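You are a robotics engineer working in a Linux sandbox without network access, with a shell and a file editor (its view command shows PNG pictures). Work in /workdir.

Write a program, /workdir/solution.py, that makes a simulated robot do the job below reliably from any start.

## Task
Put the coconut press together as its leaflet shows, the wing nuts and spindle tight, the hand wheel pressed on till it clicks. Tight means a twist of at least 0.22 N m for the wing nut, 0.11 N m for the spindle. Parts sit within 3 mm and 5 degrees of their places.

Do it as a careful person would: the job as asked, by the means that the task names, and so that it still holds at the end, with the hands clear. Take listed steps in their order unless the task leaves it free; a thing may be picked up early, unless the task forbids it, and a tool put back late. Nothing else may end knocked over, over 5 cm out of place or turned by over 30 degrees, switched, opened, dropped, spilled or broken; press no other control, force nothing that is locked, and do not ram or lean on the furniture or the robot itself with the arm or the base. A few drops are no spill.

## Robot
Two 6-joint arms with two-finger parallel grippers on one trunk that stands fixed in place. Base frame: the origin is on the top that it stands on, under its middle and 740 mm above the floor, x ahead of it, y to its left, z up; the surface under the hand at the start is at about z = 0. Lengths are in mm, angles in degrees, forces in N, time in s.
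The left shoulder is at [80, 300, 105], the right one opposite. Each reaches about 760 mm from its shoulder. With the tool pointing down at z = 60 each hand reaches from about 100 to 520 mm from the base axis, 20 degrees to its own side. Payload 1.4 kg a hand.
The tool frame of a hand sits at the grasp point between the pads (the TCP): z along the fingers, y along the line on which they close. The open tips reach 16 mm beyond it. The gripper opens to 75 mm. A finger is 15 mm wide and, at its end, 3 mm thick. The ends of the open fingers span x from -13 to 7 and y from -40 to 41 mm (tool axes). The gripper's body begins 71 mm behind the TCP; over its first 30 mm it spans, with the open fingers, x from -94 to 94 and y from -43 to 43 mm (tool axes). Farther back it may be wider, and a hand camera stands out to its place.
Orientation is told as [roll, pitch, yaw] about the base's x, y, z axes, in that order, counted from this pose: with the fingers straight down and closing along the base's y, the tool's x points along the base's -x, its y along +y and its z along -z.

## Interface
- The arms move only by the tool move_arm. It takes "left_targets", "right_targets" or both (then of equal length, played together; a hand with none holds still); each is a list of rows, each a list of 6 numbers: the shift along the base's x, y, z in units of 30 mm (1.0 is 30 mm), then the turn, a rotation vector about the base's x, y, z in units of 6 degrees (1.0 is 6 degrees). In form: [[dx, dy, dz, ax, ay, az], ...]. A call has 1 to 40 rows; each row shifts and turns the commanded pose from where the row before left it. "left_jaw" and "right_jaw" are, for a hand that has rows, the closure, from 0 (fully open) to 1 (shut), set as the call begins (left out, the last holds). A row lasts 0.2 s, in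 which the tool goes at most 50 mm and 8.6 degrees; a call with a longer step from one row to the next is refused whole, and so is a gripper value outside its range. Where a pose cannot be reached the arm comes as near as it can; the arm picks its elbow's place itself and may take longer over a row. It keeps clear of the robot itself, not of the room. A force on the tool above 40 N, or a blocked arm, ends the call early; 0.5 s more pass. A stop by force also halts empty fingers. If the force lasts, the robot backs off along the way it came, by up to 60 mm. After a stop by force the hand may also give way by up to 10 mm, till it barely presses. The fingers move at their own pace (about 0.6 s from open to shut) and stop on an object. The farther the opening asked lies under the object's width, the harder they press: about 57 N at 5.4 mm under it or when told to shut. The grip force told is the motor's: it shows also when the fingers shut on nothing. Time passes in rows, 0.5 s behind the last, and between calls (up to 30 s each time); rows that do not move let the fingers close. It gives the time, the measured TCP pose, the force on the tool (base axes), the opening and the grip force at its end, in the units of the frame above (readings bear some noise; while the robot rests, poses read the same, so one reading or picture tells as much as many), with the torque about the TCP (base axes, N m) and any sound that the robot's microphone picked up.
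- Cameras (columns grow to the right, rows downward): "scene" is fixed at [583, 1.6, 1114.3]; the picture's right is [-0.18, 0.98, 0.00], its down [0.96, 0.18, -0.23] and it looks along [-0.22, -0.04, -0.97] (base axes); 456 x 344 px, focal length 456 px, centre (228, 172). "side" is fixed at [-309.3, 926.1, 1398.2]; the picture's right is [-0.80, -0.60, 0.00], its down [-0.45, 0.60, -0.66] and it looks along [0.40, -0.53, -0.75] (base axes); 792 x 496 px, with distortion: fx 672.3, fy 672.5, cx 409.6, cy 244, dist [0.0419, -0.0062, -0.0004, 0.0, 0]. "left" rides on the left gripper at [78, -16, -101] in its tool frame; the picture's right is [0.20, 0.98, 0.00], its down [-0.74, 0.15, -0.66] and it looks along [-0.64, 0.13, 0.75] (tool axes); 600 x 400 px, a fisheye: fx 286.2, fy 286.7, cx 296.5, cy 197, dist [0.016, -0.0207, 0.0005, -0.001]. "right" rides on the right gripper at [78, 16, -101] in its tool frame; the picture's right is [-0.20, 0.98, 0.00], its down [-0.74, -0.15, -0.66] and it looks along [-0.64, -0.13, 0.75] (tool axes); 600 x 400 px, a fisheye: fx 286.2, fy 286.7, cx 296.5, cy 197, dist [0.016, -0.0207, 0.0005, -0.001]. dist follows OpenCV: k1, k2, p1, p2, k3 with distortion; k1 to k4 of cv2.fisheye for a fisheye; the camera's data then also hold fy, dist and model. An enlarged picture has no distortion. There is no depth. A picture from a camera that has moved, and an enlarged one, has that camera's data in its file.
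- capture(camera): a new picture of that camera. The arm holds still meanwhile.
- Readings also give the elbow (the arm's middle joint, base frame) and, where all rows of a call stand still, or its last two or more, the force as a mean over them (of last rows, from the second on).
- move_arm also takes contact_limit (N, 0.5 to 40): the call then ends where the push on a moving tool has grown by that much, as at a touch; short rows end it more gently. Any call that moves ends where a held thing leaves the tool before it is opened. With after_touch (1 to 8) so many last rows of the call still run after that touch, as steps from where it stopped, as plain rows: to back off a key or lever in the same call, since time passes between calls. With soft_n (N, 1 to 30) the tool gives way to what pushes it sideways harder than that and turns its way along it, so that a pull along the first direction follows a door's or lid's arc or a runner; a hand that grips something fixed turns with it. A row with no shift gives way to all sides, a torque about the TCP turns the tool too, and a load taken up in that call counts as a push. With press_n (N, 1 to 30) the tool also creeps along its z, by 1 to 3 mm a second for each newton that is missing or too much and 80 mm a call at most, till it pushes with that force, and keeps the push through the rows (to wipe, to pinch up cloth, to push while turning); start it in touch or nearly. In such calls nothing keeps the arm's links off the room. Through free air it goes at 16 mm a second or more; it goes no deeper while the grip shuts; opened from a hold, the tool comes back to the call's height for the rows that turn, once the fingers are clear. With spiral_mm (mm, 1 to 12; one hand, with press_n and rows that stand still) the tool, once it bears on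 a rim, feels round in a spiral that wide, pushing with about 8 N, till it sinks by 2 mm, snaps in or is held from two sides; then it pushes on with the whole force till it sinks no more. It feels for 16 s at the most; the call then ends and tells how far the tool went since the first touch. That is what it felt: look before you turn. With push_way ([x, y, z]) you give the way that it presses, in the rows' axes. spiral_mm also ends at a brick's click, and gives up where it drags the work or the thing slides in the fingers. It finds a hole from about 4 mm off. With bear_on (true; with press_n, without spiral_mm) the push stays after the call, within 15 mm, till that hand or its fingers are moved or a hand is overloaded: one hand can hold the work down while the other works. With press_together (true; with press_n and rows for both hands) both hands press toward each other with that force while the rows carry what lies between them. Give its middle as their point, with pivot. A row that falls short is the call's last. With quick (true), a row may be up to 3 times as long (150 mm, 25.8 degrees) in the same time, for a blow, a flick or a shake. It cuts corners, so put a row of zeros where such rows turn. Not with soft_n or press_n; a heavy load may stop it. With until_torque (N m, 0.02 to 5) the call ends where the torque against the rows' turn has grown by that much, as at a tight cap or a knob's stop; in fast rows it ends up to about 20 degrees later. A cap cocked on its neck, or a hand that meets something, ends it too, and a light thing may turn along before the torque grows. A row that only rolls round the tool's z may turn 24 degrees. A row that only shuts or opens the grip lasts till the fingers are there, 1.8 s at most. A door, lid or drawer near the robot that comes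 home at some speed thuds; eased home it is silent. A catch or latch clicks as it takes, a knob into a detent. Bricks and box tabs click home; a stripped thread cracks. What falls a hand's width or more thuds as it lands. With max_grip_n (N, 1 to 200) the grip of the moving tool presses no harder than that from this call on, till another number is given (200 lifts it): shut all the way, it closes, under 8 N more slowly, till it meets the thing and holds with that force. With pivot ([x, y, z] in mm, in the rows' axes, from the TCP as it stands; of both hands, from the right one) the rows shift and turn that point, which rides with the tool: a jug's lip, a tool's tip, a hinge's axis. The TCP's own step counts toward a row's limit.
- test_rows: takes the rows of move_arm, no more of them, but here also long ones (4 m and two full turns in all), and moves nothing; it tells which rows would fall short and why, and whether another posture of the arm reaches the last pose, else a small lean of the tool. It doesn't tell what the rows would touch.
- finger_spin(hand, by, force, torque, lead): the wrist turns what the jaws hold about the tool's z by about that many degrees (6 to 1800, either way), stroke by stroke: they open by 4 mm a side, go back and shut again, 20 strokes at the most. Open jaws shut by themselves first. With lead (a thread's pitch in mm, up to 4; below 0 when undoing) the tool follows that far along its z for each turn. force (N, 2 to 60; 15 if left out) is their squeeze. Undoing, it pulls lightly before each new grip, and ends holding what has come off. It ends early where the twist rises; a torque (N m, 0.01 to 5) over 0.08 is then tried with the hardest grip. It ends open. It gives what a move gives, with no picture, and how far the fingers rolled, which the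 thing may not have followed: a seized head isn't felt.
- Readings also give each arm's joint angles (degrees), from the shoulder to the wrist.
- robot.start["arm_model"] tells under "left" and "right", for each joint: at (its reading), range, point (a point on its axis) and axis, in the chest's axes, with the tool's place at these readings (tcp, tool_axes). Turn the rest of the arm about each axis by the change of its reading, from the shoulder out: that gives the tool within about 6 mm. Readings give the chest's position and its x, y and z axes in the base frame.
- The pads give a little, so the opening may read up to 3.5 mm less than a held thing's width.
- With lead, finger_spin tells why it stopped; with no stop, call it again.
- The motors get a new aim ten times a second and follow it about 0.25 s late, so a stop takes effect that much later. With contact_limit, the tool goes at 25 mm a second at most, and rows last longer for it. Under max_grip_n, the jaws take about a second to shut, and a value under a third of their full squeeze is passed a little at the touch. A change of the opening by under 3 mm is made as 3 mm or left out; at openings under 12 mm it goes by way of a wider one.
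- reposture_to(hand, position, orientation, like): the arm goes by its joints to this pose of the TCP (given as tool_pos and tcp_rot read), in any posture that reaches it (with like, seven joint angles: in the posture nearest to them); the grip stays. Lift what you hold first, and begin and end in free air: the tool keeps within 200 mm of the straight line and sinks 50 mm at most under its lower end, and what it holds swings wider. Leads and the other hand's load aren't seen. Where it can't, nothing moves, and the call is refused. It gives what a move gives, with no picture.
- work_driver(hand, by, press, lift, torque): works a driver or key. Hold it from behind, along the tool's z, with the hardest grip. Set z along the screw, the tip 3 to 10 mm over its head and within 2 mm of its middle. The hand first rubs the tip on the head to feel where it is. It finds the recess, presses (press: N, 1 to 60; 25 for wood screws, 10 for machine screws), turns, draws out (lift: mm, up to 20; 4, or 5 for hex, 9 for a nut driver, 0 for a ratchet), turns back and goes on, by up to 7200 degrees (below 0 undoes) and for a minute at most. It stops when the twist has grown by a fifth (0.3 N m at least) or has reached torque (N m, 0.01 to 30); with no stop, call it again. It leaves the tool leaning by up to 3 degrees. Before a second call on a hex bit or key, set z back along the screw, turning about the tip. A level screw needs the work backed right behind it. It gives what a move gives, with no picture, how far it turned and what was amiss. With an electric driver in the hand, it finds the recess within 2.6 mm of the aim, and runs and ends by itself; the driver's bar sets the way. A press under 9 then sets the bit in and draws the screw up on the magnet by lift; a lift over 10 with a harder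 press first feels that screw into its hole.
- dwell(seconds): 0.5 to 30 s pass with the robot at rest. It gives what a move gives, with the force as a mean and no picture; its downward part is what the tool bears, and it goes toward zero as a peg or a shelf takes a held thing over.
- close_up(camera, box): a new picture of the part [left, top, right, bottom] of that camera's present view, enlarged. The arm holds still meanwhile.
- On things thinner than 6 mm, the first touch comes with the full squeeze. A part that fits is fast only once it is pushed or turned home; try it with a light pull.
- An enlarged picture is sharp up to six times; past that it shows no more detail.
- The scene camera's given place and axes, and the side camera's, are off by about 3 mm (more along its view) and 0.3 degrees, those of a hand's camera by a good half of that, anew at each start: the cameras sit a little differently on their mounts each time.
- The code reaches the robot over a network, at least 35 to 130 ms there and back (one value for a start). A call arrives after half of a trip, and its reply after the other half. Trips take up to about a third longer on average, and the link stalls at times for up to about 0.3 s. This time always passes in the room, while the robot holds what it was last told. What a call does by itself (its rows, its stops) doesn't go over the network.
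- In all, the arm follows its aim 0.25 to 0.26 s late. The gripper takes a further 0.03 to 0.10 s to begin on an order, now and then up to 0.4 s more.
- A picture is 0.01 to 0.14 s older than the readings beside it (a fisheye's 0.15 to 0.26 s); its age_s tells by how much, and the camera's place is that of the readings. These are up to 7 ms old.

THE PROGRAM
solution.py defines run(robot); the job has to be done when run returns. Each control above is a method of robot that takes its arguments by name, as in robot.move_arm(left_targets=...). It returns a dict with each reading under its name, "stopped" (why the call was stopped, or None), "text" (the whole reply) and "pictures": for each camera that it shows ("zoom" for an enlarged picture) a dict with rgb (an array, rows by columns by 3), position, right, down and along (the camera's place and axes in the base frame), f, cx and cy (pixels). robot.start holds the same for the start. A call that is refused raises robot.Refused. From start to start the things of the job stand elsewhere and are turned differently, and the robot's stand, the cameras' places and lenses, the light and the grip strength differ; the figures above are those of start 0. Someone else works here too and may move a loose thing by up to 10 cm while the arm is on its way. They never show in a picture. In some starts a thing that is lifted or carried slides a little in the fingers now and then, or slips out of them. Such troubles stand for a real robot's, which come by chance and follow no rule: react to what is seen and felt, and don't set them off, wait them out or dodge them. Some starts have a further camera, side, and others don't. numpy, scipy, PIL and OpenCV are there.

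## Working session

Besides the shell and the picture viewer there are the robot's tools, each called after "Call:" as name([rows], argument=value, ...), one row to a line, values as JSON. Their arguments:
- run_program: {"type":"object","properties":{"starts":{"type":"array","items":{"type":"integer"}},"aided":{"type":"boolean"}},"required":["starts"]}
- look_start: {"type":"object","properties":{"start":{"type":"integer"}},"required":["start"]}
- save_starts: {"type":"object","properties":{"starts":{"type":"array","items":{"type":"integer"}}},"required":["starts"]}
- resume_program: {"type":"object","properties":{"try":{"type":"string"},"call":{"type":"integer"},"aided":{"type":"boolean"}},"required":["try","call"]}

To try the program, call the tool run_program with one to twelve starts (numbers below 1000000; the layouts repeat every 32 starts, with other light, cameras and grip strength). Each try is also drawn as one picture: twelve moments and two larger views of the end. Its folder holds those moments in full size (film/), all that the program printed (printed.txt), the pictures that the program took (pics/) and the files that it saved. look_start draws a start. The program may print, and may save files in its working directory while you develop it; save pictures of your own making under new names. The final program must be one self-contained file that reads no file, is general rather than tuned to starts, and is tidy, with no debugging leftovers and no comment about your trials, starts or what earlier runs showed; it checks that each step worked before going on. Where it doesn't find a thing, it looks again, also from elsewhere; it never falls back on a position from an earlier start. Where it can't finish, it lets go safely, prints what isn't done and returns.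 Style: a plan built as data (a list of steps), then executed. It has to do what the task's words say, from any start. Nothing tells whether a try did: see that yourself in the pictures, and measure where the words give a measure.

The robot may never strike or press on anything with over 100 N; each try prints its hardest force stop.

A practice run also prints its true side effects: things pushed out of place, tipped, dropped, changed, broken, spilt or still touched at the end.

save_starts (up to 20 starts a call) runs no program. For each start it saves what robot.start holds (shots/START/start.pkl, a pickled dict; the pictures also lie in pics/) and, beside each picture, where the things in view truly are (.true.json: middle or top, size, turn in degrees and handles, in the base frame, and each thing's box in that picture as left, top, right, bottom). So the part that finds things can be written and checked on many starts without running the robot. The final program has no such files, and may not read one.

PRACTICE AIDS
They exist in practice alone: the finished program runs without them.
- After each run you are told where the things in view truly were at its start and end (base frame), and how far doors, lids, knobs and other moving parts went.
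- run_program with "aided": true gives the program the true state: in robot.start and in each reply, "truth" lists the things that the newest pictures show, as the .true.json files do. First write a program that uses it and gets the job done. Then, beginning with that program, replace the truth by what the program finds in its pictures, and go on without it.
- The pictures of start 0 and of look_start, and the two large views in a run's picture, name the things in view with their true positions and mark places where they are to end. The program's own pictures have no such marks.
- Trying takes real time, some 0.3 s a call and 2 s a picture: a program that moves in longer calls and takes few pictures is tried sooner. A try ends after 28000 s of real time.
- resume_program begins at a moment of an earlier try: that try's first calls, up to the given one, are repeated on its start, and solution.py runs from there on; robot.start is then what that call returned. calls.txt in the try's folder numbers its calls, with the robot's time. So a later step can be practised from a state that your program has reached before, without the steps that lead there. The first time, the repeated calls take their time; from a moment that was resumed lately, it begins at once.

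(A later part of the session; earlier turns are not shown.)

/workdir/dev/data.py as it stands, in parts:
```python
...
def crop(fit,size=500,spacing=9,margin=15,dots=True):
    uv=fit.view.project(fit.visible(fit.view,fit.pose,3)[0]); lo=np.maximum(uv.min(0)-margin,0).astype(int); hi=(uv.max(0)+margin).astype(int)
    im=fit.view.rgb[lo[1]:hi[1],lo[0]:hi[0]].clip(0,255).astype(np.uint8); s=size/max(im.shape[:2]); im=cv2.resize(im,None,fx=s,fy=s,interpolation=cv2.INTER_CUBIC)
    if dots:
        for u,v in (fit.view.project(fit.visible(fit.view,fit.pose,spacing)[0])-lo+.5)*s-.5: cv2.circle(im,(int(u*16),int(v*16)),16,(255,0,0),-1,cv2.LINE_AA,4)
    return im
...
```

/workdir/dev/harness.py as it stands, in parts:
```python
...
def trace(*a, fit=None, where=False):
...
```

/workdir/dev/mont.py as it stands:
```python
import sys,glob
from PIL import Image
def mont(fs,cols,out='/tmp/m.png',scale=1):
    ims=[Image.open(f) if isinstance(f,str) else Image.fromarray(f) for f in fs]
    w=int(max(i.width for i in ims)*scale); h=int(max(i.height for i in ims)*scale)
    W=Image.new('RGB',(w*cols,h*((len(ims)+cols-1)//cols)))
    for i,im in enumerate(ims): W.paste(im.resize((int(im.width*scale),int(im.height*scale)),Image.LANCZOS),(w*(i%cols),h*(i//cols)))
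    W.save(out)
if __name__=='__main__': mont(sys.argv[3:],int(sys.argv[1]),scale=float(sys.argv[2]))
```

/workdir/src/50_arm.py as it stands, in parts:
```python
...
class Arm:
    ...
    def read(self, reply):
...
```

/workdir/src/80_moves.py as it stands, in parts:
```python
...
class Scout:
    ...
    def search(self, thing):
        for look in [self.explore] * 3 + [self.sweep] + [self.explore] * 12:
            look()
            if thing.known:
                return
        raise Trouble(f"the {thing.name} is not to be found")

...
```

View /tmp/m.png

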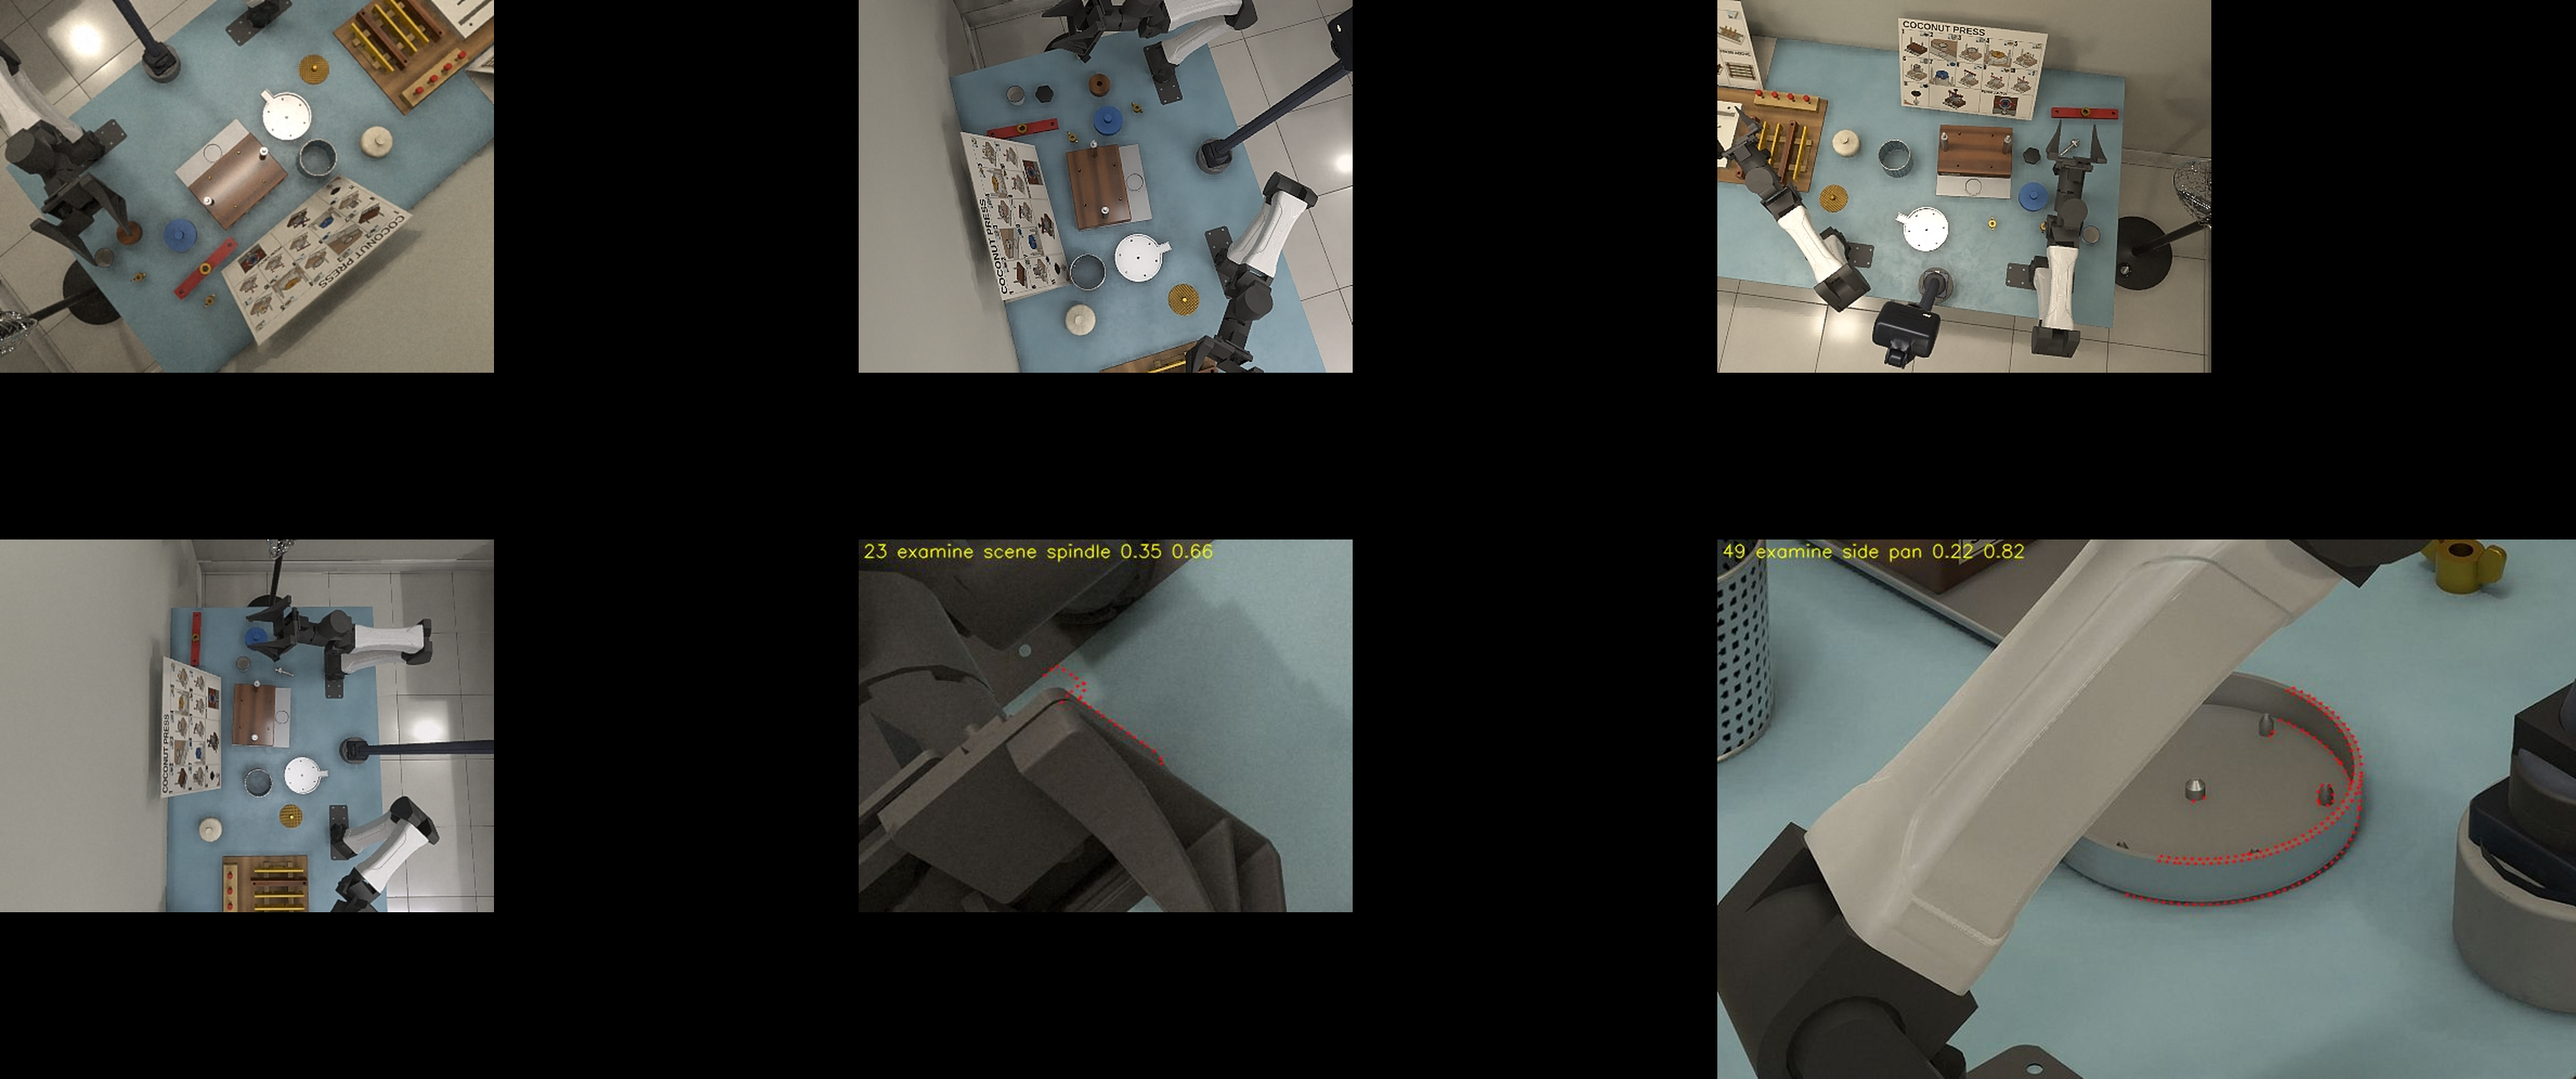

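```bash
cd /workdir && cat > /tmp/w.py <<'E'
import glob,re,numpy as np,collections,sys
sys.path.insert(0,'dev')
T=collections.defaultdict(list);F=collections.defaultdict(list);A=collections.defaultdict(list)
for d in sorted(glob.glob('runs/028_*')):
    try: L=open(d+'/trace.txt').read().split('\n')
    except Exception: continue
    true=collections.defaultdict(list)
    for l in L:
        m=re.search(r'cmp (.*?) \[(.*?)\] err \[(.*?)\]',l)
        if m: true[m.group(1).split()[-1]].append(np.array(m.group(2).split(),float)-np.array(m.group(3).split(),float))
    for l in L:
        m=re.search(r'examine (\w+) (.*?) ([\d.]+) ([\d.]+) (\d+) \[(.*?)\]',l)
        if m:
            n=m.group(2).split()[-1]; p=np.array(m.group(6).split(),float)[:2]
            if not true[n]: continue
            ok=min(np.linalg.norm(t[:2]-p) for t in true[n])<32
            (T if ok else F)[n].append((float(m.group(4)),int(m.group(5)),float(m.group(3))))
        m=re.search(r'around (\w+) (.*?) ([\d.]+) (\d+) \[',l)
        if m: A[m.group(2).split()[-1]].append((float(m.group(3)),int(m.group(4))))
for n in T: print(n,'TRUE',sorted(T[n])[:5],'FALSE',sorted(F[n])[::-1][:5])
for n in A: print(n,sorted(A[n])[:6], np.median([a for a,b in A[n]]))
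E
python3 /tmp/w.py
```

```text
stand TRUE [(0.88, 669, 0.51), (0.92, 617, 0.34), (0.97, 563, 0.52), (0.97, 678, 0.66), (0.97, 810, 0.68)] FALSE [(0.97, 742, 0.67), (0.97, 716, 0.8), (0.95, 540, 0.66), (0.93, 650, 0.45)]
leaflet TRUE [(0.98, 223, 0.62), (0.99, 215, 0.62), (0.99, 264, 0.63), (1.0, 220, 0.7), (1.0, 228, 0.76)] FALSE [(0.95, 97, 0.53), (0.87, 116, 0.47), (0.79, 184, 0.43), (0.77, 268, 0.47), (0.75, 208, 0.46)]
crossbar TRUE [(0.79, 527, 0.54), (0.83, 436, 0.37), (0.91, 581, 0.64), (0.95, 436, 0.62), (0.98, 437, 0.49)] FALSE [(0.95, 99, 0.32), (0.47, 419, 0.34), (0.45, 272, 0.25), (0.44, 372, 0.39), (0.43, 502, 0.29)]
piston TRUE [(0.9, 242, 0.62), (0.92, 327, 0.74), (0.93, 50, 0.39), (0.93, 336, 0.79), (0.95, 371, 0.8)] FALSE []
sieve TRUE [(0.97, 203, 0.47), (0.98, 244, 0.58), (0.99, 223, 0.44), (0.99, 261, 0.58), (0.99, 314, 0.48)] FALSE []
bag TRUE [(0.85, 238, 0.78), (0.86, 322, 0.78), (0.87, 205, 0.54), (0.89, 214, 0.83), (0.89, 236, 0.81)] FALSE []
cylinder TRUE [(0.83, 266, 0.47), (0.83, 342, 0.58), (0.86, 411, 0.49), (0.87, 461, 0.57), (0.88, 271, 0.32)] FALSE [(0.86, 368, 0.56), (0.4, 474, 0.4), (0.33, 389, 0.32), (0.23, 370, 0.3), (0.22, 335, 0.28)]
block TRUE [(0.37, 120, 0.22), (0.9, 75, 0.21), (0.94, 308, 0.71), (0.95, 211, 0.69), (0.95, 232, 0.67)] FALSE [(0.8, 227, 0.22), (0.26, 115, 0.42), (0.21, 297, 0.21)]
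beaker TRUE [(0.85, 235, 0.58), (0.92, 479, 0.74), (0.93, 368, 0.56), (0.94, 170, 0.68), (0.94, 324, 0.46)] FALSE [(0.4, 39, 0.49), (0.31, 278, 0.36), (0.31, 174, 0.26), (0.28, 84, 0.53), (0.23, 324, 0.33)]
nut TRUE [(0.91, 106, 0.32), (0.91, 106, 0.32), (0.92, 24, 0.28), (0.92, 25, 0.28), (0.92, 153, 0.44)] FALSE [(0.52, 190, 0.28), (0.51, 189, 0.28), (0.47, 192, 0.22), (0.44, 167, 0.21), (0.38, 192, 0.22)]
wheel TRUE [(0.92, 101, 0.76), (0.94, 104, 0.79), (0.95, 105, 0.57), (0.97, 93, 0.45), (0.97, 111, 0.49)] FALSE [(0.72, 28, 0.3), (0.64, 35, 0.44), (0.48, 41, 0.41), (0.16, 75, 0.22)]
pan TRUE [(0.8, 391, 0.32), (0.82, 390, 0.22), (0.82, 816, 0.42), (0.84, 679, 0.68), (0.86, 672, 0.61)] FALSE [(0.23, 142, 0.33), (0.19, 740, 0.37), (0.19, 282, 0.4), (0.18, 700, 0.33), (0.16, 758, 0.35)]
spindle TRUE [(0.43, 120, 0.41), (0.51, 128, 0.43), (0.52, 133, 0.48), (0.61, 121, 0.45), (0.66, 96, 0.69)] FALSE [(0.72, 58, 0.47), (0.66, 74, 0.35), (0.66, 47, 0.32), (0.61, 47, 0.36), (0.58, 52, 0.32)]
pan [(0.66, 404), (0.69, 192), (0.7, 209), (0.72, 367), (0.75, 371), (0.76, 229)] 0.8200000000000001
cylinder [(0.32, 140), (0.36, 129), (0.62, 122), (0.72, 136), (0.73, 155), (0.75, 213)] 0.82
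sieve [(0.0, 0), (0.0, 0), (0.76, 62), (0.8, 20), (0.89, 25), (0.89, 80)] 0.98
bag [(0.0, 0), (0.58, 19), (0.59, 29), (0.69, 70), (0.83, 46), (0.85, 74)] 0.885
stand [(0.73, 410), (0.75, 435), (0.8, 334), (0.8, 464), (0.83, 352), (0.84, 574)] 0.89
crossbar [(0.56, 232), (0.68, 203), (0.7, 93), (0.7, 260), (0.71, 113), (0.71, 139)] 0.86
piston [(0.0, 0), (0.0, 0), (0.73, 66), (0.8, 194), (0.83, 139), (0.83, 154)] 0.885
block [(0.0, 0), (0.0, 0), (0.88, 32), (0.91, 90), (0.92, 40), (0.92, 105)] 0.94
wheel [(0.0, 0), (0.87, 14), (0.96, 53), (1.0, 46), (1.0, 47), (1.0, 50)] 1.0
beaker [(0.0, 0), (0.0, 0), (0.0, 0), (0.51, 28), (0.69, 81), (0.7, 175)] 0.8300000000000001
spindle [(0.0, 74), (0.61, 13), (0.61, 47), (0.65, 60), (0.71, 59), (0.71, 59)] 0.71
nut [(0.17, 47), (0.22, 68), (0.79, 68), (0.81, 53), (0.84, 74), (0.91, 59)] 0.825
```

```bash
cd /workdir && grep -e 'examine.*spindle' -e 'around.*spindle' -e 'look.*spindle' -e 'cmp spindle' runs/028_start{33,35,36,37,38,39,40,41,42}/trace.txt | cut -c10-130 | sed 's/trace.txt//' | awk '!/look/ || 1' | cut -c1-110
```

```text
start33/:24 15 examine scene spindle 0.66 0.90 130 [429.58 -587.16 157.50] ov0020
start33/:25 15 examine scene spindle 0.43 0.51 128 [408.84 -583.16 -22.50] ov0021
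start33/:26 15 examine scene spindle 0.41 0.43 120 [397.49 -573.67 -22.50] ov0022
start33/:41 15 look side spindle 0.92 41 [-0.01 0.08 -0.01 -0.00 -0.02 -0.01] 0.44 ov0036
start33/:48 47 around right spindle 0.75 78 [-0.03 -0.23 0.32 0.10 -0.01 -0.08] ov0049
start33/:50 50 cmp spindle [424.78 -586.36 11.78] err [-1.22 1.64 -0.22] yaw 152.97 -89.00 lean 81.70 82 at 50
start35/:28 14 examine scene spindle 0.64 0.83 114 [469.58 -352.00 -45.00] ov0024
start35/:29 14 examine scene spindle 0.48 0.52 133 [489.58 -362.33 142.50] ov0025
start35/:43 14 look side spindle 0.87 135 [-0.48 0.27 0.14 -0.02 0.23 0.15] 3.95 ov0036
start35/:77 72 around right spindle 0.71 78 [0.17 -0.19 -0.14 -0.04 -0.01 0.00] ov0063
start35/:79 75 cmp spindle [470.95 -353.50 11.64] err [-4.05 2.50 -0.36] yaw -43.80 -162.00 lean 81.71 82 at 7
start36/:23 14 examine scene spindle 0.70 0.69 121 [254.42 -301.58 -22.50] ov0019
start36/:24 14 examine scene spindle 0.45 0.61 121 [266.33 -309.58 -15.00] ov0020
start36/:45 14 look side spindle 0.90 167 [3.63 -2.51 2.35 -0.01 -3.03 -2.88] 115.09 ov0039
start36/:54 52 around right spindle 0.61 47 [-0.09 0.60 0.02 0.02 0.01 0.00] ov0061
start36/:54 52 cmp spindle [249.98 -301.67 11.93] err [-4.02 0.33 -0.07] yaw -17.10 -116.00 lean 81.70 81 at 5
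start37/:25 15 examine scene spindle 0.68 0.80 183 [598.42 -206.42 -120.00] ov0021
start37/:26 15 examine scene spindle 0.45 0.41 185 [586.42 -238.42 75.00] ov0022
start37/:27 15 examine scene spindle 0.42 0.70 175 [588.93 -202.33 -127.50] ov0023
start37/:42 15 look side spindle 0.73 286 [-0.15 0.48 0.12 0.02 -0.11 -0.06] 5.39 ov0036
start37/:49 50 around right spindle 0.65 60 [-0.02 0.12 0.13 -0.01 -0.02 0.01] ov0054
start37/:51 53 cmp spindle [596.19 -207.45 11.63] err [-2.81 -0.45 -0.37] yaw -117.13 1.00 lean 81.72 82 at 51
start38/:24 15 examine scene spindle 0.68 0.87 195 [346.42 -337.58 67.50] ov0020
start38/:39 15 look side spindle 0.77 269 [0.17 0.49 0.22 -0.01 0.06 0.09] 6.04 ov0033
start38/:46 45 around right spindle 0.71 59 [0.50 -0.11 0.12 0.01 0.00 -0.07] ov0049
start38/:48 48 around right spindle 0.83 84 [0.05 -0.18 0.07 -0.02 -0.01 -0.03] ov0054
start38/:48 48 cmp spindle [340.64 -338.92 11.56] err [-3.36 1.08 -0.44] yaw 68.42 -49.00 lean 81.72 82 at 48
start39/:27 14 examine scene spindle 0.57 0.85 94 [150.42 -581.58 -120.00] ov0023
start39/:28 14 examine scene spindle 0.41 0.83 95 [142.51 -595.07 -120.00] ov0024
start39/:29 14 examine scene spindle 0.39 0.38 99 [225.58 -547.26 -150.00] ov0025
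start39/:44 14 look side spindle 0.78 198 [-0.01 -0.02 -0.41 -0.00 0.14 0.14] 2.91 ov0038
start39/:51 45 around right spindle 0.78 15 [0.22 -0.25 0.93 0.11 0.08 0.02] ov0051
start39/:53 48 cmp spindle [144.76 -581.16 11.81] err [-5.24 -2.16 -0.19] yaw -119.98 -2.00 lean 81.71 82 at 5
start40/:26 14 examine scene spindle 0.67 0.91 154 [486.42 -279.16 142.50] ov0022
start40/:27 14 examine scene spindle 0.43 0.92 154 [474.51 -273.67 142.50] ov0023
start40/:42 14 look side spindle 0.89 160 [0.04 -0.11 -0.02 -0.00 0.01 0.01] 0.40 ov0037
start40/:49 46 around right spindle 0.71 59 [-0.30 -0.08 0.07 -0.09 0.10 -0.05] ov0049
start40/:51 49 cmp spindle [483.59 -278.72 11.89] err [3.59 1.28 -0.11] yaw 139.25 -103.00 lean 81.70 82 at 51
start41/:28 15 examine scene spindle 0.69 0.66 96 [150.42 -529.58 60.00] ov0024
start41/:29 15 examine scene spindle 0.47 0.72 58 [182.51 -521.67 157.50] ov0025
start41/:45 15 look side spindle 0.82 199 [0.18 0.29 -0.40 -0.01 0.14 0.10] 4.63 ov0039
start41/:53 49 around right spindle 0.83 75 [-0.63 0.56 -1.05 -0.21 -0.02 0.20] ov0052
start41/:55 51 cmp spindle [145.33 -527.90 11.82] err [0.33 3.10 -0.18] yaw 62.73 -180.00 lean 81.71 82 at 55
start42/:25 15 examine scene spindle 0.74 0.80 199 [184.00 -548.00 -60.00] ov0021
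start42/:26 15 examine scene spindle 0.56 0.58 33 [189.49 -458.33 135.00] ov0022
start42/:27 15 examine scene spindle 0.52 0.54 43 [456.93 -527.26 45.00] ov0023
start42/:43 15 look side spindle 0.70 259 [0.26 -0.25 0.10 -0.00 0.12 0.19] 4.04 ov0038
start42/:50 48 around right spindle 0.61 13 [0.06 0.04 0.32 0.02 0.02 0.00] ov0053
start42/:52 52 cmp spindle [191.72 -545.69 11.81] err [1.72 0.31 -0.19] yaw -63.96 178.00 lean 81.71 82 at 52
```

```bash
cd /workdir && cat > /tmp/w.py <<'E'
import sys; sys.path.insert(0,'dev')
from mont import mont
from PIL import Image; import numpy as np
fs=[('36',19),('36',39),('37',36),('42',38),('41',24),('37',54),('42',21),('39',38)]
out=[]
for s,n in fs:
    im=np.array(Image.open(f'runs/028_start{s}/ov{n:04d}.jpg')); r=(im[...,0]>200)&(im[...,1]<60)&(im[...,2]<60); y,x=np.nonzero(r)
    cx,cy=(x.min()+x.max())//2,(y.min()+y.max())//2; h=int(max(np.ptp(x),np.ptp(y))*.62)
    out.append(np.array(Image.fromarray(im).crop((cx-h,cy-h,cx+h,cy+h)).resize((380,380),Image.BICUBIC)))
mont(out,4)
E
python3 /tmp/w.py
```

```text
(no output)
```

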